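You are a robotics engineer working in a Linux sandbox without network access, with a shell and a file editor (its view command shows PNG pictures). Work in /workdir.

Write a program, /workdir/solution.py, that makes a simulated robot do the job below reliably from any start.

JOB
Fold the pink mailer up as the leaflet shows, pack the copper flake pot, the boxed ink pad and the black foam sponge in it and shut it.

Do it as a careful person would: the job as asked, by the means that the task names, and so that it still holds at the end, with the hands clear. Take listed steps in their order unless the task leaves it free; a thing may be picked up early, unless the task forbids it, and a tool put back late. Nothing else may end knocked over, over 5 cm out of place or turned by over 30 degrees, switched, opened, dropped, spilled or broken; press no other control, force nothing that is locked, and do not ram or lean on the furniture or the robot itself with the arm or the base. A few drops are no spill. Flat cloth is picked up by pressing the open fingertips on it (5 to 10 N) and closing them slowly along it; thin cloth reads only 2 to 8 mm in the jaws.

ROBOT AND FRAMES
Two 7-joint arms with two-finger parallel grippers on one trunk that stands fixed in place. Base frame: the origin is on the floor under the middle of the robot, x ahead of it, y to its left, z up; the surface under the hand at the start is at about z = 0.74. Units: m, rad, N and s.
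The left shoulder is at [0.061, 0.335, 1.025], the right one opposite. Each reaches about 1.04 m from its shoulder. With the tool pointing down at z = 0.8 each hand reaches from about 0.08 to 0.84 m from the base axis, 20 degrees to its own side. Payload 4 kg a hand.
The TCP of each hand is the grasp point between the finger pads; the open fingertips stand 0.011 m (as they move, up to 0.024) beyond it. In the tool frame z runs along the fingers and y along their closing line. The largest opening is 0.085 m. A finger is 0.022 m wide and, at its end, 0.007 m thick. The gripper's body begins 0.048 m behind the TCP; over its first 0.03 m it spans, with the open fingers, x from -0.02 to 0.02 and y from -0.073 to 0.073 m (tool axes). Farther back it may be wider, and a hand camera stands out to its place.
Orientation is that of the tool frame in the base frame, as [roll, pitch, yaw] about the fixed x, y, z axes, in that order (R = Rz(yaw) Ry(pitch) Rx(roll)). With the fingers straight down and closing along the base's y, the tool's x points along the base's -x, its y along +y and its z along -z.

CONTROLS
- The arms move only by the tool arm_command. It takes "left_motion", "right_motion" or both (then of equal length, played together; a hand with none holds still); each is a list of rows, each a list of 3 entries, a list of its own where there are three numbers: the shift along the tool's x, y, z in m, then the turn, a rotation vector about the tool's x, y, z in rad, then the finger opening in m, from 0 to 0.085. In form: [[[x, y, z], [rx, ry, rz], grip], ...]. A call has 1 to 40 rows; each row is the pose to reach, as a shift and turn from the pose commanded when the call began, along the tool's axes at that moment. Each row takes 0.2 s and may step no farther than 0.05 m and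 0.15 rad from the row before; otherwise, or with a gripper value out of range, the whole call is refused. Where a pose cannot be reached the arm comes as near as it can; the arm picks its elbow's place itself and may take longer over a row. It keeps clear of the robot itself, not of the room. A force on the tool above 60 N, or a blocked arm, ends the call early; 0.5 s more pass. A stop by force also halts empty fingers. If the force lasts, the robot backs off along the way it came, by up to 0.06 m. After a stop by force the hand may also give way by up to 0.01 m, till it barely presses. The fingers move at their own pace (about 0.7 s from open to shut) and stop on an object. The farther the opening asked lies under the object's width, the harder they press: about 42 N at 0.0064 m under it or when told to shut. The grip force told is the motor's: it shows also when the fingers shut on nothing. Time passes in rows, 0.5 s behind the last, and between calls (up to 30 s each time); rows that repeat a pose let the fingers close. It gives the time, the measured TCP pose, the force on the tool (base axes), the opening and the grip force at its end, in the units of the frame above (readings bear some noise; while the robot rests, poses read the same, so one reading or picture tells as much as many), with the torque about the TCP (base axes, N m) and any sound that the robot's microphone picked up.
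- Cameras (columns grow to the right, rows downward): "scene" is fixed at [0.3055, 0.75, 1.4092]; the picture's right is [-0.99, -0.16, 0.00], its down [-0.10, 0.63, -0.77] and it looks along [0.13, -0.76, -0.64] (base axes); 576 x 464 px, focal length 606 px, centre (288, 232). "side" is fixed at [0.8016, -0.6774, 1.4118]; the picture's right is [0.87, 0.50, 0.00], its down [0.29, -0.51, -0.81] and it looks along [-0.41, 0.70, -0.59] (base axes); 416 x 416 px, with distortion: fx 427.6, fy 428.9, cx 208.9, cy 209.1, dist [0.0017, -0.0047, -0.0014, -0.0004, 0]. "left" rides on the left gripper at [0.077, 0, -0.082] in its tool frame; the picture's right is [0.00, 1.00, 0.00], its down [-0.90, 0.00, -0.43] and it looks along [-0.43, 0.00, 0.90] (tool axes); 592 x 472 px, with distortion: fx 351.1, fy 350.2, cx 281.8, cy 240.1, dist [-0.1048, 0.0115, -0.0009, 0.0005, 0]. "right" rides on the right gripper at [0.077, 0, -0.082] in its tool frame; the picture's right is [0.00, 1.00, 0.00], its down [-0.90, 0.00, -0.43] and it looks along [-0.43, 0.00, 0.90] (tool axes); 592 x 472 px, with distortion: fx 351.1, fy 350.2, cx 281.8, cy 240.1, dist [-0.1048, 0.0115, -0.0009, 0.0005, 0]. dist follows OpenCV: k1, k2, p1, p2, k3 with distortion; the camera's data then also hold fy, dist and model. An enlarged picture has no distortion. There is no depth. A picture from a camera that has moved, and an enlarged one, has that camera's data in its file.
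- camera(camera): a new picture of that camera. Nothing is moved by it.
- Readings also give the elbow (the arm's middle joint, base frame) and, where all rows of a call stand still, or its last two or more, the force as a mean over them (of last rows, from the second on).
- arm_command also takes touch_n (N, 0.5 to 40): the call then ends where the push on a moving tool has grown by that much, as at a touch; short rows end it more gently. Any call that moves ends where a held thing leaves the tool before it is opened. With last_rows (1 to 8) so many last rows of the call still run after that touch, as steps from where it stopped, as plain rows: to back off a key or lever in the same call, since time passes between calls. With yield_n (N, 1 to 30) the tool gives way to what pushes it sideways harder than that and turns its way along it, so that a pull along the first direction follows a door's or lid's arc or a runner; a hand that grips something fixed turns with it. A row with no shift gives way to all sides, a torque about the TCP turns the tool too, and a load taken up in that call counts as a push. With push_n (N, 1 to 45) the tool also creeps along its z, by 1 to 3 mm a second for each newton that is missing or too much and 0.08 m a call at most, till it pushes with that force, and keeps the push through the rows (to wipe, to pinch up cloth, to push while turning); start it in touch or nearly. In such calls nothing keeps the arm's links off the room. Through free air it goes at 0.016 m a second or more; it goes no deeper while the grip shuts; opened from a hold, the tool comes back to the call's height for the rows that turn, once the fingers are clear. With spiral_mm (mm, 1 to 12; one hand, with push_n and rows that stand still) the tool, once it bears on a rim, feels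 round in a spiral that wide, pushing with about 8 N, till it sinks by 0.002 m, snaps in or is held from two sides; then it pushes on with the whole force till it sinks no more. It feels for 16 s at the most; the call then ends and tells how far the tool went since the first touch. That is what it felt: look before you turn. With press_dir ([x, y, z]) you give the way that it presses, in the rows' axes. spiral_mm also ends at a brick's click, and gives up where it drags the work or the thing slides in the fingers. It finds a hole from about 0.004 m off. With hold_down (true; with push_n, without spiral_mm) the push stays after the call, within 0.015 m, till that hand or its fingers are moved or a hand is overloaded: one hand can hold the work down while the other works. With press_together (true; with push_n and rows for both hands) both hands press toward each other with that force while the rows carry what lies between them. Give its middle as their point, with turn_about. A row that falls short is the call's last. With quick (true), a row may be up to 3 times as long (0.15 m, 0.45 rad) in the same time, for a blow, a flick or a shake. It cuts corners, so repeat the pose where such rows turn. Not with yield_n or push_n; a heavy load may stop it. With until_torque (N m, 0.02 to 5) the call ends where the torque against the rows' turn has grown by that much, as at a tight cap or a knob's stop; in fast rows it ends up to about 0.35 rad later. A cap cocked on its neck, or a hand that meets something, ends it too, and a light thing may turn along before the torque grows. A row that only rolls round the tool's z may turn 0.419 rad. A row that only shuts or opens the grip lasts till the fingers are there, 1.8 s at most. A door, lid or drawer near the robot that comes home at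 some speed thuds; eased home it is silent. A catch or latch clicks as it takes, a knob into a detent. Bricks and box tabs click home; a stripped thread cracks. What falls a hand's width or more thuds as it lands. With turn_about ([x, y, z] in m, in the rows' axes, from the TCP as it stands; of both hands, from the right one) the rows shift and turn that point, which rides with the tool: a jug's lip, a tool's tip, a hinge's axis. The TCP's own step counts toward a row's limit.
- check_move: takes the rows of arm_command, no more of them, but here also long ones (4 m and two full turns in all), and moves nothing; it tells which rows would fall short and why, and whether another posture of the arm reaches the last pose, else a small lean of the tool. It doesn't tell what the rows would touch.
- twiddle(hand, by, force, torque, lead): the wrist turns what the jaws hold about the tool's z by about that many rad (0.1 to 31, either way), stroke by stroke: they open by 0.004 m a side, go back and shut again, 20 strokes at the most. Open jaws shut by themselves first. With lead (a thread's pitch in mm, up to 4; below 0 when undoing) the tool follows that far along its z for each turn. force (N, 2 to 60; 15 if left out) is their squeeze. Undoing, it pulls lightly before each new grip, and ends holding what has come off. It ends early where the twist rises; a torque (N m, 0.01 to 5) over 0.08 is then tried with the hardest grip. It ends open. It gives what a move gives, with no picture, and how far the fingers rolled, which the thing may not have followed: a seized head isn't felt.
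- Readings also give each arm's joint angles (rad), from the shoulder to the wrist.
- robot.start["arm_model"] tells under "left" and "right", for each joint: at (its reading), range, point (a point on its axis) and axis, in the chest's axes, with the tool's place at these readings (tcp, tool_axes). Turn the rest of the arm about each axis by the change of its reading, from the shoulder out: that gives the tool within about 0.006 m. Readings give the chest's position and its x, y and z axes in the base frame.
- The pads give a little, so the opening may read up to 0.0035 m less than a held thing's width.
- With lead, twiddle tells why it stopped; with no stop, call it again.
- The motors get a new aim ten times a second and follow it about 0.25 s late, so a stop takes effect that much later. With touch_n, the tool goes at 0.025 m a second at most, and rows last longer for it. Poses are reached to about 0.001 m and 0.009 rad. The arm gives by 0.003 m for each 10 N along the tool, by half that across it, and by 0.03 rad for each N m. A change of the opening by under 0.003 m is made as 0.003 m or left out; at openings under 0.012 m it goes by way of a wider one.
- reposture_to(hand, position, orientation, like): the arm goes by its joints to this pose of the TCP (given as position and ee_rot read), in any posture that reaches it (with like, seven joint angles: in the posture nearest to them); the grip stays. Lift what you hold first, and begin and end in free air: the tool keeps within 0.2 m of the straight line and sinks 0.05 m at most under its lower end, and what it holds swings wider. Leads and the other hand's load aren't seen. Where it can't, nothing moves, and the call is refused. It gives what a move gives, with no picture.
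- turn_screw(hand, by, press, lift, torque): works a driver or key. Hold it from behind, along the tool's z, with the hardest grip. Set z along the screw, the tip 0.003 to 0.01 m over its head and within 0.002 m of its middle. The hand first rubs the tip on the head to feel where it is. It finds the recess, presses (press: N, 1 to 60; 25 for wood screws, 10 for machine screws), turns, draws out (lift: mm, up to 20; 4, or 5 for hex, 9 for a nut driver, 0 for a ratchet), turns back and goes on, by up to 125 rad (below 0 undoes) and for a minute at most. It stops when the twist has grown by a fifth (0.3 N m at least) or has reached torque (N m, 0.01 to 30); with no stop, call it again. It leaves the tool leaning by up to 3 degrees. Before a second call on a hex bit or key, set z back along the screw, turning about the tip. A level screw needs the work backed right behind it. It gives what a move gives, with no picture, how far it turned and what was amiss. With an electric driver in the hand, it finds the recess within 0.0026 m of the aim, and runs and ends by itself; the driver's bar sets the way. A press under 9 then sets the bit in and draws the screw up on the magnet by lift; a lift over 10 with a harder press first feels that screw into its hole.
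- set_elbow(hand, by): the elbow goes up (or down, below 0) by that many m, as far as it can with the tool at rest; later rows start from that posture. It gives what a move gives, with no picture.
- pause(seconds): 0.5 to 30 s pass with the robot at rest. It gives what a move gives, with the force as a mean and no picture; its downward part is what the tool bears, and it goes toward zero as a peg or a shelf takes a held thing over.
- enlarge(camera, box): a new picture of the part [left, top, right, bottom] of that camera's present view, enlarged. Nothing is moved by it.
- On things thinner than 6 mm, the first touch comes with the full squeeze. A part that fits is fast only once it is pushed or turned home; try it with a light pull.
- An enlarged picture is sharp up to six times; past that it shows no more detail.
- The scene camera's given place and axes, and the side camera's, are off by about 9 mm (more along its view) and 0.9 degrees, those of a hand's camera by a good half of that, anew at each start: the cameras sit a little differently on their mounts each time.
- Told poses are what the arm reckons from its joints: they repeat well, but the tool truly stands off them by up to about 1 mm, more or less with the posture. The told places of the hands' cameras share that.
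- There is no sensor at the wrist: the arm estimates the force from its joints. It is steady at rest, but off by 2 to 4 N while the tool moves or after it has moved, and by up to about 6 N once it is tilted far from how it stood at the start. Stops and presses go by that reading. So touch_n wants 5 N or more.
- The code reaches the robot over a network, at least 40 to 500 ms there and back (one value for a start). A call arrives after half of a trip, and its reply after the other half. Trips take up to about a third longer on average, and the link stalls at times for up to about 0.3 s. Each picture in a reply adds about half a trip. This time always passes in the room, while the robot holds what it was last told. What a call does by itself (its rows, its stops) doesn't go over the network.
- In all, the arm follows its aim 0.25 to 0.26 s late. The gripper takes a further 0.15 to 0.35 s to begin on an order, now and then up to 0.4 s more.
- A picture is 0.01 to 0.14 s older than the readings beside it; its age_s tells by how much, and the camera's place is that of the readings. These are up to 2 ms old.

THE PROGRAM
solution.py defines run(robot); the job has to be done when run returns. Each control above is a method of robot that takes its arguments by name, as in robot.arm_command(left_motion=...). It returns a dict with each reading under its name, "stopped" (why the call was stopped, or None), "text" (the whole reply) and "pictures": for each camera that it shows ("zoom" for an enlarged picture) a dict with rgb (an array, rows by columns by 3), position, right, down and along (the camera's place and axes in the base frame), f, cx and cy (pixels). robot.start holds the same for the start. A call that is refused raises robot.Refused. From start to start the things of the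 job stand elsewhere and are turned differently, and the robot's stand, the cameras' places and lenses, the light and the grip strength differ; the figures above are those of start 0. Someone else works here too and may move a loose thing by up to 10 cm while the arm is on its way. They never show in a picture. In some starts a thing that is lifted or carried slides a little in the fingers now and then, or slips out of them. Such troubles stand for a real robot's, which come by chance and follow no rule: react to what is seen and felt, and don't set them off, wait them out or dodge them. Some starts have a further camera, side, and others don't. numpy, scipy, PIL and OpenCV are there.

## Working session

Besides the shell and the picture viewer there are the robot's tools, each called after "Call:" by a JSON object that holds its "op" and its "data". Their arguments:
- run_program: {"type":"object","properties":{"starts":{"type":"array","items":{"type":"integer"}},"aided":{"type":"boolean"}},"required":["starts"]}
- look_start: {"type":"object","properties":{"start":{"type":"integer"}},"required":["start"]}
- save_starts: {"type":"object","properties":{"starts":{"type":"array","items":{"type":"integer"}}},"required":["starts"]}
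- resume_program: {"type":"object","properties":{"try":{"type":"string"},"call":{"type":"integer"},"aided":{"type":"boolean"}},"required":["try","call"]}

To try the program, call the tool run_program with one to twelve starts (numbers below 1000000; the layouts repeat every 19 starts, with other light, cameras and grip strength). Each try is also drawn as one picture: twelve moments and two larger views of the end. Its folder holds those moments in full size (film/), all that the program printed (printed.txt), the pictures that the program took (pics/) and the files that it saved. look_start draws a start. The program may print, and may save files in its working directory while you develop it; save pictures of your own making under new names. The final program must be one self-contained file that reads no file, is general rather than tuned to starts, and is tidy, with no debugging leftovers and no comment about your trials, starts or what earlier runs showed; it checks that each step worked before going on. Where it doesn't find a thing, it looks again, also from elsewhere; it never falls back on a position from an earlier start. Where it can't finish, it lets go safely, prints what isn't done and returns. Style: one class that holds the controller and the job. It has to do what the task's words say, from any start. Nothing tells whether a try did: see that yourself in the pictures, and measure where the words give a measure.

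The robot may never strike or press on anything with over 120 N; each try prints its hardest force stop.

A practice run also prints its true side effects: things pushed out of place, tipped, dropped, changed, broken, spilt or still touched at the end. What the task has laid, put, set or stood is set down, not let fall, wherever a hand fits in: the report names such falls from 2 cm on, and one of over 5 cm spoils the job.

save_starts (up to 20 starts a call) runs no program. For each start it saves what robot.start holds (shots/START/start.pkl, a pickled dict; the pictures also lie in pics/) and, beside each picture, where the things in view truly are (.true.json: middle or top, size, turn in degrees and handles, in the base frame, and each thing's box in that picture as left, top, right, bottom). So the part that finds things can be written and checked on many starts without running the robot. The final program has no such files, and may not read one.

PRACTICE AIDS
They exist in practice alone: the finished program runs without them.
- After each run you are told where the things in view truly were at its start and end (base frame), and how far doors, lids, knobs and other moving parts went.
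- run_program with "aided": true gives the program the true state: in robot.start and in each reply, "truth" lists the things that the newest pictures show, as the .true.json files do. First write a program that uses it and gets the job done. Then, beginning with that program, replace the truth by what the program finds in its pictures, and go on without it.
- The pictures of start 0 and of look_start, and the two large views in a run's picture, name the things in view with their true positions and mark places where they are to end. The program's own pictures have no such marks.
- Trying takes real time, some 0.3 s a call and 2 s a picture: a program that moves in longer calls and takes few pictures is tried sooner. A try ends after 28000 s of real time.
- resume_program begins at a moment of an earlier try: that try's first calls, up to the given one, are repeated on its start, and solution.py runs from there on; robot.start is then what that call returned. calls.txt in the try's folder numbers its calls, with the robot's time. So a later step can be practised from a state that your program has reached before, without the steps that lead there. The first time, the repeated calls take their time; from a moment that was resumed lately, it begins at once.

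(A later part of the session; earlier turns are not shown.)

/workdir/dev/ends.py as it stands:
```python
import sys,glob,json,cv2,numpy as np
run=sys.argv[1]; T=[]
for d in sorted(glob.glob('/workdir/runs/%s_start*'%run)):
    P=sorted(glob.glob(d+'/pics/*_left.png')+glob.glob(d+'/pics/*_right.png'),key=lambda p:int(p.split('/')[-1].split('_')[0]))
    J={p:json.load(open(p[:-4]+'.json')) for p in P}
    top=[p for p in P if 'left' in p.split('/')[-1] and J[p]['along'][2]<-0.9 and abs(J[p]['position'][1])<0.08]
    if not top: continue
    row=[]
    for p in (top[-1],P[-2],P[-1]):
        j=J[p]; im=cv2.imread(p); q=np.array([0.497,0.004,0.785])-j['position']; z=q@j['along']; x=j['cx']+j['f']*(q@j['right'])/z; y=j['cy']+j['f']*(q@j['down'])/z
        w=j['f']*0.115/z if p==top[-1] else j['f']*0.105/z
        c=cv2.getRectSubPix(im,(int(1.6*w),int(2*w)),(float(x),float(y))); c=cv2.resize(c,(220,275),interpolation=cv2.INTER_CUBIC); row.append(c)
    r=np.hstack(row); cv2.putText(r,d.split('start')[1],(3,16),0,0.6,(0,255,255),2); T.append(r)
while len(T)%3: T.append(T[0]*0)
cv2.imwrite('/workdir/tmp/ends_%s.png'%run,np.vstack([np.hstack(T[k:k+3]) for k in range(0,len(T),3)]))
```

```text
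truly, parts that move: pink mailer left front ear turns from 90 (shut) to 0 (open) degrees: -0 at the start, -35.2 to 172 on the way, 89.5 at the end; pink mailer left outer wall turns from 90 (shut) to 0 (open) degrees: -0 at the start, -0.2 to 90.4 on the way, 89.6 at the end; pink mailer left wall top turns from 90 (shut) to 0 (open) degrees: 0 at the start, 0 to 98.6 on the way, 93.6 at the end; pink mailer left inner wall turns from 90 (shut) to 0 (open) degrees: 0 at the start, 0 to 109.6 on the way, 85.7 at the end; pink mailer left back ear turns from 90 (shut) to 0 (open) degrees: 0 at the start, -1.3 to 172 on the way, 89.5 at the end; pink mailer front wall turns from 90 (shut) to 0 (open) degrees: 0 at the start, 0 to 150.4 on the way, 89.2 at the end; pink mailer right inner wall turns from 90 (shut) to 0 (open) degrees: 0 at the start, 0 to 123.1 on the way, 87.3 at the end; pink mailer right wall top turns from 90 (shut) to 0 (open) degrees: 0 at the start, 0 to 93.4 on the way, 92.1 at the end
The mailer is folded, packed and shut.

start 1902: the program ran to its end; ended at 940 s after 432 calls; force stops 0; side effects: none; picture: runs/084_start1902/film.png
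truly, at the start (base frame, m): pink mailer middle [0.55, -0.003, 0.741], turned -101.0 degrees; copper flake pot middle [0.427, 0.214, 0.756], turned -142.0 degrees; pink mailer inside top [0.554, -0.004, 0.743], turned -101.0 degrees; boxed ink pad middle [0.495, -0.313, 0.751], turned -121.0 degrees; black foam sponge middle [0.571, -0.321, 0.749]; pink mailer right inner wall middle [0.513, -0.194, 0.741], turned to 0.0 degrees (shut 90.0, open 0.0); pink mailer left front ear middle [0.486, 0.126, 0.741], turned to -0.0 degrees (shut 90.0, open 0.0); pink mailer left outer wall middle [0.573, 0.12, 0.741], turned to -0.0 degrees (shut 90.0, open 0.0); pink mailer left wall top middle [0.58, 0.154, 0.741], turned to 0.0 degrees (shut 90.0, open 0.0); pink mailer left inner wall middle [0.586, 0.188, 0.741], turned to 0.0 degrees (shut 90.0, open 0.0); pink mailer right wall top middle [0.52, -0.16, 0.741], turned to 0.0 degrees (shut 90.0, open 0.0); pink mailer front wall middle [0.464, 0.014, 0.741], turned to 0.0 degrees (shut 90.0, open 0.0); pink mailer left back ear middle [0.656, 0.094, 0.741], turned to 0.0 degrees (shut 90.0, open 0.0); pink mailer right outer wall middle [0.526, -0.126, 0.741], turned to -0.0 degrees (shut 90.0, open 0.0); pink mailer right back ear middle [0.613, -0.132, 0.741], turned to 0.0 degrees (shut 90.0, open 0.0); pink mailer back wall middle [0.636, -0.019, 0.741], turned to -0.0 degrees (shut 90.0, open 0.0)
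truly, at the end (base frame, m): pink mailer middle [0.497, 0.005, 0.741], turned -89.0 degrees; copper flake pot middle [0.522, 0.029, 0.761], turned 91.0 degrees; pink mailer inside top [0.501, 0.005, 0.743], turned -89.0 degrees; boxed ink pad middle [0.469, 0.016, 0.754], turned -91.0 degrees; black foam sponge middle [0.522, -0.026, 0.752]; pink mailer left wall top middle [0.496, 0.095, 0.804], turned to 93.4 degrees (shut 90.0, open 0.0); pink mailer right wall top middle [0.498, -0.085, 0.804], turned to 92.2 degrees (shut 90.0, open 0.0); pink mailer left front ear middle [0.465, 0.095, 0.772], turned to 89.5 degrees (shut 90.0, open 0.0); pink mailer left outer wall middle [0.496, 0.098, 0.773], turned to 89.6 degrees (shut 90.0, open 0.0); pink mailer left inner wall middle [0.496, 0.091, 0.773], turned to 86.0 degrees (shut 90.0, open 0.0); pink mailer left lid wing middle [0.497, 0.085, 0.78], turned to 95.8 degrees (shut 90.0, open 0.0); pink mailer right front ear middle [0.466, -0.086, 0.772], turned to 89.5 degrees (shut 90.0, open 0.0); pink mailer right outer wall middle [0.498, -0.089, 0.773], turned to 89.6 degrees (shut 90.0, open 0.0); pink mailer left back ear middle [0.527, 0.095, 0.771], turned to 89.5 degrees (shut 90.0, open 0.0); pink mailer right inner wall middle [0.498, -0.081, 0.773], turned to 87.1 degrees (shut 90.0, open 0.0); pink mailer right lid wing middle [0.499, -0.075, 0.78], turned to 95.7 degrees (shut 90.0, open 0.0)
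truly, parts that move: pink mailer right inner wall turns from 90 (shut) to 0 (open) degrees: 0 at the start, 0 to 120.3 on the way, 87.1 at the end; pink mailer left front ear turns from 90 (shut) to 0 (open) degrees: -0 at the start, -34.4 to 172 on the way, 89.5 at the end; pink mailer left outer wall turns from 90 (shut) to 0 (open) degrees: -0 at the start, -0.1 to 90.4 on the way, 89.6 at the end; pink mailer left wall top turns from 90 (shut) to 0 (open) degrees: 0 at the start, 0 to 98.7 on the way, 93.4 at the end; pink mailer left inner wall turns from 90 (shut) to 0 (open) degrees: 0 at the start, 0 to 108.4 on the way, 86 at the end; pink mailer right wall top turns from 90 (shut) to 0 (open) degrees: 0 at the start, 0 to 93.5 on the way, 92.2 at the end; pink mailer front wall turns from 90 (shut) to 0 (open) degrees: 0 at the start, 0 to 150.2 on the way, 89.2 at the end; pink mailer left back ear turns from 90 (shut) to 0 (open) degrees: 0 at the start, -1.3 to 172 on the way, 89.5 at the end
While trying to pack the copper flake pot: stopped in row 15 (left hand): the held thing left the tool; the commanded pose is now the measured one
The mailer is folded, packed and shut.

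start 1916: the program ran to its end; ended at 939 s after 450 calls; force stops 0; side effects: none; picture: runs/084_start1916/film.png
truly, at the start (base frame, m): pink mailer middle [0.541, 0.041, 0.741], turned -110.0 degrees; copper flake pot middle [0.52, 0.337, 0.756], turned 46.0 degrees; pink mailer inside top [0.545, 0.04, 0.743], turned -110.0 degrees; boxed ink pad middle [0.438, -0.241, 0.751], turned -169.0 degrees; black foam sponge middle [0.608, -0.259, 0.749]; pink mailer right inner wall middle [0.475, -0.141, 0.741], turned to 0.0 degrees (shut 90.0, open 0.0); pink mailer right wall top middle [0.487, -0.109, 0.741], turned to 0.0 degrees (shut 90.0, open 0.0); pink mailer left front ear middle [0.499, 0.179, 0.741], turned to -0.0 degrees (shut 90.0, open 0.0); pink mailer right outer wall middle [0.499, -0.076, 0.741], turned to -0.0 degrees (shut 90.0, open 0.0); pink mailer right back ear middle [0.584, -0.096, 0.741], turned to 0.0 degrees (shut 90.0, open 0.0); pink mailer left wall top middle [0.596, 0.191, 0.741], turned to 0.0 degrees (shut 90.0, open 0.0); pink mailer left inner wall middle [0.608, 0.224, 0.741], turned to 0.0 degrees (shut 90.0, open 0.0); pink mailer left outer wall middle [0.584, 0.159, 0.741], turned to -0.0 degrees (shut 90.0, open 0.0); pink mailer right front ear middle [0.421, -0.037, 0.741], turned to -0.0 degrees (shut 90.0, open 0.0); pink mailer right lid wing middle [0.67, -0.117, 0.741], turned to 0.0 degrees (shut 90.0, open 0.0); pink mailer front wall middle [0.459, 0.071, 0.741], turned to 0.0 degrees (shut 90.0, open 0.0)
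truly, at the end (base frame, m): pink mailer middle [0.499, 0.005, 0.741], turned -89.0 degrees; copper flake pot middle [0.517, 0.035, 0.759], turned -25.0 degrees; pink mailer inside top [0.503, 0.005, 0.743], turned -89.0 degrees; boxed ink pad middle [0.467, 0.014, 0.754], turned -88.0 degrees; black foam sponge middle [0.524, -0.027, 0.752]; pink mailer left wall top middle [0.498, 0.095, 0.804], turned to 93.3 degrees (shut 90.0, open 0.0); pink mailer right wall top middle [0.501, -0.085, 0.804], turned to 92.9 degrees (shut 90.0, open 0.0); pink mailer left front ear middle [0.466, 0.095, 0.772], turned to 89.5 degrees (shut 90.0, open 0.0); pink mailer left outer wall middle [0.498, 0.099, 0.773], turned to 89.6 degrees (shut 90.0, open 0.0); pink mailer right front ear middle [0.469, -0.086, 0.772], turned to 89.5 degrees (shut 90.0, open 0.0); pink mailer left inner wall middle [0.498, 0.091, 0.773], turned to 86.1 degrees (shut 90.0, open 0.0); pink mailer left lid wing middle [0.499, 0.085, 0.781], turned to 95.7 degrees (shut 90.0, open 0.0); pink mailer right outer wall middle [0.501, -0.088, 0.773], turned to 89.6 degrees (shut 90.0, open 0.0); pink mailer left back ear middle [0.529, 0.096, 0.771], turned to 89.5 degrees (shut 90.0, open 0.0); pink mailer right inner wall middle [0.501, -0.081, 0.773], turned to 86.5 degrees (shut 90.0, open 0.0); pink mailer right lid wing middle [0.502, -0.075, 0.78], turned to 95.6 degrees (shut 90.0, open 0.0)
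truly, parts that move: pink mailer right inner wall turns from 90 (shut) to 0 (open) degrees: 0 at the start, 0 to 123.5 on the way, 86.5 at the end; pink mailer right wall top turns from 90 (shut) to 0 (open) degrees: 0 at the start, 0 to 94.2 on the way, 92.9 at the end; pink mailer left front ear turns from 90 (shut) to 0 (open) degrees: -0 at the start, -33.6 to 172 on the way, 89.5 at the end; pink mailer right outer wall turns from 90 (shut) to 0 (open) degrees: -0 at the start, -0 to 94.2 on the way, 89.6 at the end; pink mailer right back ear turns from 90 (shut) to 0 (open) degrees: 0 at the start, -0.3 to 172 on the way, 89.5 at the end; pink mailer left wall top turns from 90 (shut) to 0 (open) degrees: 0 at the start, 0 to 98.7 on the way, 93.3 at the end; pink mailer left inner wall turns from 90 (shut) to 0 (open) degrees: 0 at the start, 0 to 108.1 on the way, 86.1 at the end; pink mailer left outer wall turns from 90 (shut) to 0 (open) degrees: -0 at the start, -0 to 90.4 on the way, 89.6 at the end
While trying to pack the copper flake pot: stopped in row 21 (left hand): the held thing left the tool; the commanded pose is now the measured one
The mailer is folded, packed and shut.

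start 1935: the program ran to its end; ended at 892 s after 429 calls; force stops 0; side effects: none; picture: runs/084_start1935/film.png
truly, at the start (base frame, m): pink mailer middle [0.541, 0.041, 0.741], turned -110.0 degrees; copper flake pot middle [0.52, 0.337, 0.756], turned 46.0 degrees; pink mailer inside top [0.545, 0.04, 0.743], turned -110.0 degrees; boxed ink pad middle [0.439, -0.24, 0.751], turned -169.0 degrees; black foam sponge middle [0.608, -0.259, 0.749]; pink mailer right inner wall middle [0.475, -0.141, 0.741], turned to 0.0 degrees (shut 90.0, open 0.0); pink mailer left front ear middle [0.499, 0.179, 0.741], turned to -0.0 degrees (shut 90.0, open 0.0); pink mailer right wall top middle [0.487, -0.109, 0.741], turned to 0.0 degrees (shut 90.0, open 0.0); pink mailer right outer wall middle [0.499, -0.076, 0.741], turned to -0.0 degrees (shut 90.0, open 0.0); pink mailer front wall middle [0.459, 0.071, 0.741], turned to 0.0 degrees (shut 90.0, open 0.0); pink mailer right back ear middle [0.584, -0.096, 0.741], turned to 0.0 degrees (shut 90.0, open 0.0); pink mailer left outer wall middle [0.584, 0.159, 0.741], turned to -0.0 degrees (shut 90.0, open 0.0); pink mailer left wall top middle [0.596, 0.192, 0.741], turned to 0.0 degrees (shut 90.0, open 0.0); pink mailer right front ear middle [0.421, -0.037, 0.741], turned to -0.0 degrees (shut 90.0, open 0.0); pink mailer left inner wall middle [0.608, 0.224, 0.741], turned to 0.0 degrees (shut 90.0, open 0.0); pink mailer right lid wing middle [0.67, -0.117, 0.741], turned to 0.0 degrees (shut 90.0, open 0.0)
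truly, at the end (base frame, m): pink mailer middle [0.496, 0.003, 0.741], turned -89.0 degrees; copper flake pot middle [0.518, 0.028, 0.759], turned -1.0 degrees; pink mailer inside top [0.5, 0.003, 0.743], turned -89.0 degrees; boxed ink pad middle [0.468, 0.014, 0.754], turned -89.0 degrees; black foam sponge middle [0.519, -0.028, 0.752]; pink mailer left wall top middle [0.495, 0.094, 0.804], turned to 92.6 degrees (shut 90.0, open 0.0); pink mailer right wall top middle [0.497, -0.087, 0.804], turned to 93.1 degrees (shut 90.0, open 0.0); pink mailer left front ear middle [0.463, 0.093, 0.772], turned to 89.5 degrees (shut 90.0, open 0.0); pink mailer left outer wall middle [0.495, 0.097, 0.773], turned to 89.6 degrees (shut 90.0, open 0.0); pink mailer right front ear middle [0.466, -0.087, 0.772], turned to 89.5 degrees (shut 90.0, open 0.0); pink mailer right outer wall middle [0.497, -0.09, 0.773], turned to 89.6 degrees (shut 90.0, open 0.0); pink mailer left lid wing middle [0.495, 0.083, 0.781], turned to 95.4 degrees (shut 90.0, open 0.0); pink mailer left inner wall middle [0.495, 0.09, 0.773], turned to 86.7 degrees (shut 90.0, open 0.0); pink mailer right lid wing middle [0.497, -0.077, 0.781], turned to 95.1 degrees (shut 90.0, open 0.0); pink mailer right inner wall middle [0.497, -0.083, 0.773], turned to 86.2 degrees (shut 90.0, open 0.0); pink mailer left back ear middle [0.526, 0.094, 0.771], turned to 89.5 degrees (shut 90.0, open 0.0)
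truly, parts that move: pink mailer right inner wall turns from 90 (shut) to 0 (open) degrees: 0 at the start, 0 to 122.6 on the way, 86.2 at the end; pink mailer left front ear turns from 90 (shut) to 0 (open) degrees: -0 at the start, -34.6 to 172 on the way, 89.5 at the end; pink mailer right wall top turns from 90 (shut) to 0 (open) degrees: 0 at the start, 0 to 94.4 on the way, 93.1 at the end; pink mailer right outer wall turns from 90 (shut) to 0 (open) degrees: -0 at the start, -0 to 94.2 on the way, 89.6 at the end; pink mailer front wall turns from 90 (shut) to 0 (open) degrees: 0 at the start, 0 to 150.3 on the way, 89.2 at the end; pink mailer right back ear turns from 90 (shut) to 0 (open) degrees: 0 at the start, -0.4 to 172 on the way, 89.5 at the end; pink mailer left outer wall turns from 90 (shut) to 0 (open) degrees: -0 at the start, -0.1 to 90.4 on the way, 89.6 at the end; pink mailer left wall top turns from 90 (shut) to 0 (open) degrees: 0 at the start, 0 to 99.5 on the way, 92.6 at the end
The mailer is folded, packed and shut.

start 1975: the program ran to its end; ended at 828 s after 411 calls; force stops 0; side effects: none; picture: runs/084_start1975/film.png
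truly, at the start (base frame, m): pink mailer middle [0.542, 0.072, 0.741], turned -30.0 degrees; copper flake pot middle [0.409, 0.39, 0.756], turned -69.0 degrees; pink mailer inside top [0.544, 0.075, 0.743], turned -30.0 degrees; boxed ink pad middle [0.438, -0.222, 0.751], turned -151.0 degrees; black foam sponge middle [0.565, -0.289, 0.749]; pink mailer left back ear middle [0.486, 0.204, 0.741], turned to 0.0 degrees (shut 90.0, open 0.0); pink mailer left lid wing middle [0.538, 0.276, 0.741], turned to 0.0 degrees (shut 90.0, open 0.0); pink mailer left wall top middle [0.403, 0.152, 0.741], turned to 0.0 degrees (shut 90.0, open 0.0); pink mailer left outer wall middle [0.433, 0.134, 0.741], turned to -0.0 degrees (shut 90.0, open 0.0); pink mailer left inner wall middle [0.374, 0.169, 0.741], turned to 0.0 degrees (shut 90.0, open 0.0); pink mailer lid middle [0.629, 0.223, 0.741], turned to -0.0 degrees (shut 90.0, open 0.0); pink mailer back wall middle [0.586, 0.148, 0.741], turned to -0.0 degrees (shut 90.0, open 0.0); pink mailer front wall middle [0.498, -0.004, 0.741], turned to 0.0 degrees (shut 90.0, open 0.0); pink mailer tuck flap middle [0.671, 0.294, 0.741], turned to -0.0 degrees (shut 90.0, open 0.0); pink mailer right front ear middle [0.598, -0.061, 0.741], turned to -0.0 degrees (shut 90.0, open 0.0); pink mailer left front ear middle [0.399, 0.054, 0.741], turned to -0.0 degrees (shut 90.0, open 0.0)
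truly, at the end (base frame, m): pink mailer middle [0.498, 0.004, 0.741], turned -89.0 degrees; copper flake pot middle [0.525, 0.028, 0.759], turned -179.0 degrees; pink mailer inside top [0.502, 0.005, 0.743], turned -89.0 degrees; boxed ink pad middle [0.47, 0.014, 0.754], turned -89.0 degrees; black foam sponge middle [0.526, -0.029, 0.752]; pink mailer left wall top middle [0.497, 0.095, 0.805], turned to 90.3 degrees (shut 90.0, open 0.0); pink mailer right wall top middle [0.498, -0.086, 0.804], turned to 93.2 degrees (shut 90.0, open 0.0); pink mailer left front ear middle [0.465, 0.094, 0.772], turned to 89.5 degrees (shut 90.0, open 0.0); pink mailer left outer wall middle [0.497, 0.098, 0.773], turned to 89.6 degrees (shut 90.0, open 0.0); pink mailer right front ear middle [0.467, -0.086, 0.772], turned to 89.5 degrees (shut 90.0, open 0.0); pink mailer left inner wall middle [0.497, 0.091, 0.773], turned to 89.1 degrees (shut 90.0, open 0.0); pink mailer left lid wing middle [0.497, 0.084, 0.78], turned to 95.0 degrees (shut 90.0, open 0.0); pink mailer right outer wall middle [0.499, -0.089, 0.773], turned to 89.6 degrees (shut 90.0, open 0.0); pink mailer left back ear middle [0.527, 0.095, 0.771], turned to 89.5 degrees (shut 90.0, open 0.0); pink mailer right inner wall middle [0.498, -0.082, 0.773], turned to 86.1 degrees (shut 90.0, open 0.0); pink mailer right lid wing middle [0.499, -0.076, 0.78], turned to 94.8 degrees (shut 90.0, open 0.0)
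truly, parts that move: pink mailer left back ear turns from 90 (shut) to 0 (open) degrees: 0 at the start, -1.4 to 172 on the way, 89.5 at the end; pink mailer left lid wing turns from 90 (shut) to 0 (open) degrees: 0 at the start, -2.6 to 172 on the way, 95 at the end; pink mailer left wall top turns from 90 (shut) to 0 (open) degrees: 0 at the start, 0 to 98.2 on the way, 90.3 at the end; pink mailer left outer wall turns from 90 (shut) to 0 (open) degrees: -0 at the start, -0 to 90.4 on the way, 89.6 at the end; pink mailer left inner wall turns from 90 (shut) to 0 (open) degrees: 0 at the start, 0 to 107.6 on the way, 89.1 at the end; pink mailer lid turns from 90 (shut) to 0 (open) degrees: -0 at the start, -3 to 90.4 on the way, 90.4 at the end; pink mailer back wall turns from 90 (shut) to 0 (open) degrees: -0 at the start, -0.1 to 136.1 on the way, 91.2 at the end; pink mailer front wall turns from 90 (shut) to 0 (open) degrees: 0 at the start, 0 to 150.3 on the way, 89.2 at the end
The mailer is folded, packed and shut.

start 1941: the program ran to its end; ended at 956 s after 428 calls; force stops 0; side effects: none; picture: runs/084_start1941/film.png
truly, at the start (base frame, m): pink mailer middle [0.559, 0.118, 0.741], turned -58.0 degrees; copper flake pot middle [0.495, 0.442, 0.756], turned -146.0 degrees; pink mailer inside top [0.562, 0.12, 0.743], turned -58.0 degrees; boxed ink pad middle [0.51, -0.199, 0.751], turned 105.0 degrees; black foam sponge middle [0.592, -0.24, 0.749]; pink mailer right front ear middle [0.545, -0.025, 0.741], turned to -0.0 degrees (shut 90.0, open 0.0); pink mailer right wall top middle [0.643, -0.018, 0.741], turned to 0.0 degrees (shut 90.0, open 0.0); pink mailer right inner wall middle [0.661, -0.047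, 0.741], turned to 0.0 degrees (shut 90.0, open 0.0); pink mailer right outer wall middle [0.624, 0.012, 0.741], turned to -0.0 degrees (shut 90.0, open 0.0); pink mailer left inner wall middle [0.457, 0.283, 0.741], turned to 0.0 degrees (shut 90.0, open 0.0); pink mailer left wall top middle [0.475, 0.254, 0.741], turned to 0.0 degrees (shut 90.0, open 0.0); pink mailer left outer wall middle [0.493, 0.224, 0.741], turned to -0.0 degrees (shut 90.0, open 0.0); pink mailer front wall middle [0.484, 0.072, 0.741], turned to 0.0 degrees (shut 90.0, open 0.0); pink mailer left back ear middle [0.572, 0.261, 0.741], turned to 0.0 degrees (shut 90.0, open 0.0); pink mailer left front ear middle [0.425, 0.17, 0.741], turned to -0.0 degrees (shut 90.0, open 0.0); pink mailer right back ear middle [0.693, 0.066, 0.741], turned to 0.0 degrees (shut 90.0, open 0.0)
truly, at the end (base frame, m): pink mailer middle [0.503, 0.009, 0.741], turned -89.0 degrees; copper flake pot middle [0.528, 0.032, 0.759], turned -175.0 degrees; pink mailer inside top [0.507, 0.009, 0.743], turned -89.0 degrees; boxed ink pad middle [0.475, 0.019, 0.754], turned -180.0 degrees; black foam sponge middle [0.528, -0.023, 0.752]; pink mailer left wall top middle [0.501, 0.099, 0.804], turned to 92.0 degrees (shut 90.0, open 0.0); pink mailer right wall top middle [0.504, -0.081, 0.804], turned to 92.2 degrees (shut 90.0, open 0.0); pink mailer left front ear middle [0.47, 0.098, 0.772], turned to 89.5 degrees (shut 90.0, open 0.0); pink mailer left outer wall middle [0.501, 0.102, 0.773], turned to 89.6 degrees (shut 90.0, open 0.0); pink mailer left inner wall middle [0.501, 0.095, 0.773], turned to 87.3 degrees (shut 90.0, open 0.0); pink mailer left lid wing middle [0.502, 0.088, 0.781], turned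 to 96.2 degrees (shut 90.0, open 0.0); pink mailer right front ear middle [0.472, -0.082, 0.772], turned to 89.5 degrees (shut 90.0, open 0.0); pink mailer left back ear middle [0.532, 0.099, 0.771], turned to 89.5 degrees (shut 90.0, open 0.0); pink mailer right outer wall middle [0.504, -0.085, 0.773], turned to 89.6 degrees (shut 90.0, open 0.0); pink mailer right inner wall middle [0.504, -0.078, 0.773], turned to 87.2 degrees (shut 90.0, open 0.0); pink mailer right lid wing middle [0.504, -0.071, 0.78], turned to 95.9 degrees (shut 90.0, open 0.0)
truly, parts that move: pink mailer right front ear turns from 90 (shut) to 0 (open) degrees: -0 at the start, -52 to 172 on the way, 89.5 at the end; pink mailer right wall top turns from 90 (shut) to 0 (open) degrees: 0 at the start, 0 to 93.4 on the way, 92.2 at the end; pink mailer right inner wall turns from 90 (shut) to 0 (open) degrees: 0 at the start, 0 to 111.8 on the way, 87.2 at the end; pink mailer right outer wall turns from 90 (shut) to 0 (open) degrees: -0 at the start, -0 to 92.9 on the way, 89.6 at the end; pink mailer left inner wall turns from 90 (shut) to 0 (open) degrees: 0 at the start, 0 to 108 on the way, 87.3 at the end; pink mailer left wall top turns from 90 (shut) to 0 (open) degrees: 0 at the start, 0 to 98.6 on the way, 92 at the end; pink mailer left outer wall turns from 90 (shut) to 0 (open) degrees: -0 at the start, -0 to 90.4 on the way, 89.6 at the end; pink mailer front wall turns from 90 (shut) to 0 (open) degrees: 0 at the start, 0 to 154.6 on the way, 89.2 at the end
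While trying to clear room round the blank: the fingers missed the boxed ink pad
The mailer is folded, packed and shut.

start 1919: the program ran to its end; ended at 913 s after 425 calls; force stops 0; side effects: none; picture: runs/084_start1919/film.png
truly, at the start (base frame, m): pink mailer middle [0.384, -0.021, 0.741], turned -110.0 degrees; copper flake pot middle [0.349, 0.314, 0.756], turned 162.0 degrees; pink mailer inside top [0.388, -0.022, 0.743], turned -110.0 degrees; boxed ink pad middle [0.294, -0.332, 0.751], turned 137.0 degrees; black foam sponge middle [0.456, -0.274, 0.749]; pink mailer left outer wall middle [0.427, 0.097, 0.741], turned to -0.0 degrees (shut 90.0, open 0.0); pink mailer left wall top middle [0.439, 0.13, 0.741], turned to 0.0 degrees (shut 90.0, open 0.0); pink mailer left back ear middle [0.505, 0.058, 0.741], turned to 0.0 degrees (shut 90.0, open 0.0); pink mailer left inner wall middle [0.451, 0.162, 0.741], turned to 0.0 degrees (shut 90.0, open 0.0); pink mailer right lid wing middle [0.512, -0.179, 0.741], turned to 0.0 degrees (shut 90.0, open 0.0); pink mailer left front ear middle [0.342, 0.117, 0.741], turned to -0.0 degrees (shut 90.0, open 0.0); pink mailer right back ear middle [0.426, -0.158, 0.741], turned to 0.0 degrees (shut 90.0, open 0.0); pink mailer back wall middle [0.467, -0.051, 0.741], turned to -0.0 degrees (shut 90.0, open 0.0); pink mailer left lid wing middle [0.584, 0.018, 0.741], turned to 0.0 degrees (shut 90.0, open 0.0); pink mailer front wall middle [0.302, 0.01, 0.741], turned to 0.0 degrees (shut 90.0, open 0.0); pink mailer right wall top middle [0.329, -0.171, 0.741], turned to 0.0 degrees (shut 90.0, open 0.0)
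truly, at the end (base frame, m): pink mailer middle [0.5, 0.006, 0.741], turned -89.0 degrees; copper flake pot middle [0.523, 0.03, 0.759], turned 2.0 degrees; pink mailer inside top [0.504, 0.006, 0.743], turned -89.0 degrees; black foam sponge middle [0.523, -0.024, 0.752]; pink mailer left wall top middle [0.498, 0.096, 0.804], turned to 93.4 degrees (shut 90.0, open 0.0); pink mailer right wall top middle [0.501, -0.084, 0.804], turned to 93.6 degrees (shut 90.0, open 0.0); pink mailer left front ear middle [0.466, 0.095, 0.772], turned to 89.5 degrees (shut 90.0, open 0.0); pink mailer left outer wall middle [0.498, 0.099, 0.773], turned to 89.6 degrees (shut 90.0, open 0.0); pink mailer left inner wall middle [0.498, 0.092, 0.773], turned to 86.0 degrees (shut 90.0, open 0.0); pink mailer left lid wing middle [0.5, 0.085, 0.78], turned to 96.8 degrees (shut 90.0, open 0.0); pink mailer right front ear middle [0.469, -0.085, 0.772], turned to 89.5 degrees (shut 90.0, open 0.0); pink mailer right outer wall middle [0.501, -0.088, 0.773], turned to 89.6 degrees (shut 90.0, open 0.0); pink mailer left back ear middle [0.529, 0.096, 0.771], turned to 89.5 degrees (shut 90.0, open 0.0); pink mailer right inner wall middle [0.501, -0.081, 0.773], turned to 85.7 degrees (shut 90.0, open 0.0); pink mailer right lid wing middle [0.502, -0.074, 0.78], turned to 95.5 degrees (shut 90.0, open 0.0); pink mailer right back ear middle [0.532, -0.084, 0.771], turned to 89.5 degrees (shut 90.0, open 0.0)
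truly, parts that move: pink mailer left outer wall turns from 90 (shut) to 0 (open) degrees: -0 at the start, -0 to 90.4 on the way, 89.6 at the end; pink mailer left wall top turns from 90 (shut) to 0 (open) degrees: 0 at the start, 0 to 98.4 on the way, 93.4 at the end; pink mailer left back ear turns from 90 (shut) to 0 (open) degrees: 0 at the start, -1.4 to 172 on the way, 89.5 at the end; pink mailer left inner wall turns from 90 (shut) to 0 (open) degrees: 0 at the start, 0 to 107.1 on the way, 86 at the end; pink mailer right lid wing turns from 90 (shut) to 0 (open) degrees: 0 at the start, -1 to 172 on the way, 95.5 at the end; pink mailer left front ear turns from 90 (shut) to 0 (open) degrees: -0 at the start, -38.7 to 172 on the way, 89.5 at the end; pink mailer right back ear turns from 90 (shut) to 0 (open) degrees: 0 at the start, -0.5 to 172 on the way, 89.5 at the end; pink mailer back wall turns from 90 (shut) to 0 (open) degrees: -0 at the start, -0.1 to 136.3 on the way, 90.5 at the end
While trying to raise the front wall: out of reach, approached as far as the arm can: row 1 (row 1: joint 6, 7 at its end (1 is at the shoulder); short by 0.025 m and 0.035 rad)
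The mailer is folded, packed and shut.

start 1907: the program ran to its end; ended at 1009 s after 437 calls; force stops 0; side effects: none; picture: runs/084_start1907/film.png
truly, at the start (base frame, m): pink mailer middle [0.531, -0.001, 0.741], turned 111.0 degrees; copper flake pot middle [0.393, 0.274, 0.756], turned -165.0 degrees; pink mailer inside top [0.528, -0.002, 0.743], turned 111.0 degrees; boxed ink pad middle [0.404, -0.306, 0.751], turned -76.0 degrees; black foam sponge middle [0.489, -0.265, 0.749]; pink mailer right inner wall middle [0.463, 0.181, 0.741], turned to 0.0 degrees (shut 90.0, open 0.0); pink mailer right wall top middle [0.475, 0.149, 0.741], turned to 0.0 degrees (shut 90.0, open 0.0); pink mailer right outer wall middle [0.487, 0.116, 0.741], turned to -0.0 degrees (shut 90.0, open 0.0); pink mailer left back ear middle [0.491, -0.139, 0.741], turned to 0.0 degrees (shut 90.0, open 0.0); pink mailer right back ear middle [0.41, 0.076, 0.741], turned to 0.0 degrees (shut 90.0, open 0.0); pink mailer left lid wing middle [0.405, -0.161, 0.741], turned to 0.0 degrees (shut 90.0, open 0.0); pink mailer left inner wall middle [0.6, -0.182, 0.741], turned to 0.0 degrees (shut 90.0, open 0.0); pink mailer left wall top middle [0.588, -0.15, 0.741], turned to 0.0 degrees (shut 90.0, open 0.0); pink mailer left outer wall middle [0.575, -0.118, 0.741], turned to -0.0 degrees (shut 90.0, open 0.0); pink mailer right front ear middle [0.572, 0.137, 0.741], turned to -0.0 degrees (shut 90.0, open 0.0); pink mailer right lid wing middle [0.331, 0.036, 0.741], turned to 0.0 degrees (shut 90.0, open 0.0)
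truly, at the end (base frame, m): pink mailer middle [0.504, 0.005, 0.741], turned -89.0 degrees; copper flake pot middle [0.525, 0.029, 0.759], turned 91.0 degrees; pink mailer inside top [0.508, 0.005, 0.743], turned -89.0 degrees; boxed ink pad middle [0.476, 0.017, 0.754], turned 0.0 degrees; black foam sponge middle [0.53, -0.026, 0.752]; pink mailer left wall top middle [0.503, 0.095, 0.804], turned to 91.6 degrees (shut 90.0, open 0.0); pink mailer right wall top middle [0.505, -0.085, 0.804], turned to 91.5 degrees (shut 90.0, open 0.0); pink mailer left front ear middle [0.471, 0.095, 0.772], turned to 89.5 degrees (shut 90.0, open 0.0); pink mailer left outer wall middle [0.503, 0.099, 0.773], turned to 89.6 degrees (shut 90.0, open 0.0); pink mailer right front ear middle [0.473, -0.086, 0.772], turned to 89.5 degrees (shut 90.0, open 0.0); pink mailer left inner wall middle [0.503, 0.091, 0.773], turned to 87.7 degrees (shut 90.0, open 0.0); pink mailer left lid wing middle [0.503, 0.084, 0.781], turned to 96.6 degrees (shut 90.0, open 0.0); pink mailer right outer wall middle [0.505, -0.088, 0.773], turned to 89.6 degrees (shut 90.0, open 0.0); pink mailer left back ear middle [0.533, 0.096, 0.771], turned to 89.5 degrees (shut 90.0, open 0.0); pink mailer right inner wall middle [0.505, -0.081, 0.773], turned to 87.9 degrees (shut 90.0, open 0.0); pink mailer right lid wing middle [0.505, -0.074, 0.781], turned to 96.6 degrees (shut 90.0, open 0.0)
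truly, parts that move: pink mailer right inner wall turns from 90 (shut) to 0 (open) degrees: 0 at the start, 0 to 116.6 on the way, 87.9 at the end; pink mailer right wall top turns from 90 (shut) to 0 (open) degrees: 0 at the start, 0 to 92.8 on the way, 91.5 at the end; pink mailer right outer wall turns from 90 (shut) to 0 (open) degrees: -0 at the start, -0 to 93.2 on the way, 89.6 at the end; pink mailer left back ear turns from 90 (shut) to 0 (open) degrees: 0 at the start, -1.3 to 172 on the way, 89.5 at the end; pink mailer right back ear turns from 90 (shut) to 0 (open) degrees: 0 at the start, -0.6 to 172 on the way, 89.5 at the end; pink mailer left lid wing turns from 90 (shut) to 0 (open) degrees: 0 at the start, -0.2 to 172 on the way, 96.6 at the end; pink mailer left inner wall turns from 90 (shut) to 0 (open) degrees: 0 at the start, 0 to 107.9 on the way, 87.7 at the end; pink mailer left wall top turns from 90 (shut) to 0 (open) degrees: 0 at the start, 0 to 98.2 on the way, 91.6 at the end
While trying to pack the boxed ink pad: the fingers missed the boxed ink pad
The mailer is folded, packed and shut.

start 1970: the program ran to its end; ended at 887 s after 420 calls; force stops 0; side effects: none; picture: runs/084_start1970/film.png
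truly, at the start (base frame, m): pink mailer middle [0.547, -0.021, 0.741], turned -63.0 degrees; copper flake pot middle [0.484, 0.289, 0.756], turned 144.0 degrees; pink mailer inside top [0.55, -0.02, 0.743], turned -63.0 degrees; boxed ink pad middle [0.433, -0.337, 0.751], turned -65.0 degrees; black foam sponge middle [0.526, -0.303, 0.749]; pink mailer left wall top middle [0.475, 0.122, 0.741], turned to 0.0 degrees (shut 90.0, open 0.0); pink mailer left inner wall middle [0.459, 0.152, 0.741], turned to 0.0 degrees (shut 90.0, open 0.0); pink mailer left back ear middle [0.572, 0.12, 0.741], turned to 0.0 degrees (shut 90.0, open 0.0); pink mailer left outer wall middle [0.49, 0.09, 0.741], turned to -0.0 degrees (shut 90.0, open 0.0); pink mailer left lid wing middle [0.656, 0.151, 0.741], turned to 0.0 degrees (shut 90.0, open 0.0); pink mailer left front ear middle [0.418, 0.043, 0.741], turned to -0.0 degrees (shut 90.0, open 0.0); pink mailer back wall middle [0.625, 0.018, 0.741], turned to -0.0 degrees (shut 90.0, open 0.0); pink mailer right front ear middle [0.521, -0.163, 0.741], turned to -0.0 degrees (shut 90.0, open 0.0); pink mailer lid middle [0.702, 0.057, 0.741], turned to -0.0 degrees (shut 90.0, open 0.0); pink mailer front wall middle [0.468, -0.061, 0.741], turned to 0.0 degrees (shut 90.0, open 0.0); pink mailer right inner wall middle [0.634, -0.195, 0.741], turned to 0.0 degrees (shut 90.0, open 0.0)
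truly, at the end (base frame, m): pink mailer middle [0.495, 0.003, 0.741], turned -90.0 degrees; copper flake pot middle [0.52, 0.028, 0.759], turned 93.0 degrees; pink mailer inside top [0.499, 0.003, 0.743], turned -90.0 degrees; boxed ink pad middle [0.47, 0.014, 0.754], turned 0.0 degrees; black foam sponge middle [0.52, -0.028, 0.752]; pink mailer left wall top middle [0.495, 0.093, 0.804], turned to 93.6 degrees (shut 90.0, open 0.0); pink mailer right wall top middle [0.496, -0.087, 0.804], turned to 93.7 degrees (shut 90.0, open 0.0); pink mailer left front ear middle [0.463, 0.093, 0.772], turned to 89.5 degrees (shut 90.0, open 0.0); pink mailer left outer wall middle [0.495, 0.096, 0.773], turned to 89.6 degrees (shut 90.0, open 0.0); pink mailer right front ear middle [0.464, -0.087, 0.772], turned to 89.5 degrees (shut 90.0, open 0.0); pink mailer right outer wall middle [0.496, -0.091, 0.773], turned to 89.6 degrees (shut 90.0, open 0.0); pink mailer left inner wall middle [0.495, 0.089, 0.773], turned to 85.7 degrees (shut 90.0, open 0.0); pink mailer left lid wing middle [0.496, 0.083, 0.78], turned to 95.6 degrees (shut 90.0, open 0.0); pink mailer right inner wall middle [0.496, -0.083, 0.773], turned to 85.7 degrees (shut 90.0, open 0.0); pink mailer right lid wing middle [0.496, -0.077, 0.78], turned to 95.3 degrees (shut 90.0, open 0.0); pink mailer left back ear middle [0.526, 0.093, 0.771], turned to 89.5 degrees (shut 90.0, open 0.0)
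truly, parts that move: pink mailer left wall top turns from 90 (shut) to 0 (open) degrees: 0 at the start, 0 to 98.2 on the way, 93.6 at the end; pink mailer left inner wall turns from 90 (shut) to 0 (open) degrees: 0 at the start, 0 to 108.2 on the way, 85.7 at the end; pink mailer left back ear turns from 90 (shut) to 0 (open) degrees: 0 at the start, -1.3 to 172 on the way, 89.5 at the end; pink mailer left outer wall turns from 90 (shut) to 0 (open) degrees: -0 at the start, -0.2 to 90.5 on the way, 89.6 at the end; pink mailer left lid wing turns from 90 (shut) to 0 (open) degrees: 0 at the start, -1.6 to 172 on the way, 95.6 at the end; pink mailer left front ear turns from 90 (shut) to 0 (open) degrees: -0 at the start, -33.5 to 172 on the way, 89.5 at the end; pink mailer back wall turns from 90 (shut) to 0 (open) degrees: -0 at the start, -0 to 136.3 on the way, 91.1 at the end; pink mailer right front ear turns from 90 (shut) to 0 (open) degrees: -0 at the start, -33.5 to 172 on the way, 89.5 at the end
While trying to roll the right side wall: stopped in row 4 (right hand): the held thing left the tool; the commanded pose is now the measured one
The mailer is folded, packed and shut.

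start 1948: the program ran to its end; ended at 843 s after 386 calls; force stops 0; side effects: none; picture: runs/084_start1948/film.png
truly, at the start (base frame, m): pink mailer middle [0.35, -0.038, 0.741], turned -82.0 degrees; copper flake pot middle [0.37, 0.272, 0.756], turned -156.0 degrees; pink mailer inside top [0.354, -0.037, 0.743], turned -82.0 degrees; boxed ink pad middle [0.333, -0.406, 0.751], turned -105.0 degrees; black foam sponge middle [0.418, -0.358, 0.749]; pink mailer right inner wall middle [0.377, -0.23, 0.741], turned to 0.0 degrees (shut 90.0, open 0.0); pink mailer left back ear middle [0.419, 0.088, 0.741], turned to 0.0 degrees (shut 90.0, open 0.0); pink mailer left lid wing middle [0.508, 0.091, 0.741], turned to 0.0 degrees (shut 90.0, open 0.0); pink mailer back wall middle [0.437, -0.025, 0.741], turned to -0.0 degrees (shut 90.0, open 0.0); pink mailer lid middle [0.523, -0.013, 0.741], turned to -0.0 degrees (shut 90.0, open 0.0); pink mailer right wall top middle [0.372, -0.196, 0.741], turned to 0.0 degrees (shut 90.0, open 0.0); pink mailer left outer wall middle [0.332, 0.086, 0.741], turned to -0.0 degrees (shut 90.0, open 0.0); pink mailer left wall top middle [0.327, 0.12, 0.741], turned to 0.0 degrees (shut 90.0, open 0.0); pink mailer right back ear middle [0.452, -0.139, 0.741], turned to 0.0 degrees (shut 90.0, open 0.0); pink mailer right lid wing middle [0.538, -0.117, 0.741], turned to 0.0 degrees (shut 90.0, open 0.0); pink mailer left inner wall middle [0.322, 0.154, 0.741], turned to 0.0 degrees (shut 90.0, open 0.0)
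truly, at the end (base frame, m): pink mailer middle [0.497, 0.004, 0.741], turned -90.0 degrees; copper flake pot middle [0.52, 0.028, 0.759], turned 89.0 degrees; pink mailer inside top [0.501, 0.004, 0.743], turned -90.0 degrees; boxed ink pad middle [0.471, 0.015, 0.754], turned -90.0 degrees; black foam sponge middle [0.519, -0.027, 0.752]; pink mailer left wall top middle [0.497, 0.094, 0.804], turned to 93.4 degrees (shut 90.0, open 0.0); pink mailer right wall top middle [0.497, -0.086, 0.804], turned to 91.0 degrees (shut 90.0, open 0.0); pink mailer left front ear middle [0.465, 0.094, 0.772], turned to 89.5 degrees (shut 90.0, open 0.0); pink mailer left outer wall middle [0.497, 0.097, 0.773], turned to 89.6 degrees (shut 90.0, open 0.0); pink mailer right front ear middle [0.465, -0.086, 0.772], turned to 89.5 degrees (shut 90.0, open 0.0); pink mailer left inner wall middle [0.497, 0.09, 0.773], turned to 86.0 degrees (shut 90.0, open 0.0); pink mailer right outer wall middle [0.497, -0.09, 0.773], turned to 89.6 degrees (shut 90.0, open 0.0); pink mailer left lid wing middle [0.498, 0.084, 0.779], turned to 95.8 degrees (shut 90.0, open 0.0); pink mailer right inner wall middle [0.497, -0.082, 0.773], turned to 88.3 degrees (shut 90.0, open 0.0); pink mailer left back ear middle [0.528, 0.094, 0.771], turned to 89.5 degrees (shut 90.0, open 0.0); pink mailer right lid wing middle [0.497, -0.076, 0.779], turned to 95.2 degrees (shut 90.0, open 0.0)
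truly, parts that move: pink mailer right inner wall turns from 90 (shut) to 0 (open) degrees: 0 at the start, 0 to 119.4 on the way, 88.3 at the end; pink mailer left back ear turns from 90 (shut) to 0 (open) degrees: 0 at the start, -1.3 to 172 on the way, 89.5 at the end; pink mailer left lid wing turns from 90 (shut) to 0 (open) degrees: 0 at the start, -0.4 to 172 on the way, 95.8 at the end; pink mailer back wall turns from 90 (shut) to 0 (open) degrees: -0 at the start, -0 to 136.6 on the way, 91.2 at the end; pink mailer lid turns from 90 (shut) to 0 (open) degrees: -0 at the start, -5.2 to 91 on the way, 91 at the end; pink mailer right wall top turns from 90 (shut) to 0 (open) degrees: 0 at the start, 0 to 92.3 on the way, 91 at the end; pink mailer left outer wall turns from 90 (shut) to 0 (open) degrees: -0 at the start, -0.1 to 90.4 on the way, 89.6 at the end; pink mailer left wall top turns from 90 (shut) to 0 (open) degrees: 0 at the start, 0 to 98.6 on the way, 93.4 at the end
The mailer is folded, packed and shut.
```

```bash
cd /workdir && python3 dev/ends.py 084; cat runs/084_start1902/printed.txt runs/084_start1916/printed.txt
```

```text
While trying to pack the copper flake pot: stopped in row 15 (left hand): the held thing left the tool; the commanded pose is now the measured one
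The mailer is folded, packed and shut.
While trying to pack the copper flake pot: stopped in row 21 (left hand): the held thing left the tool; the commanded pose is now the measured one
The mailer is folded, packed and shut.
```

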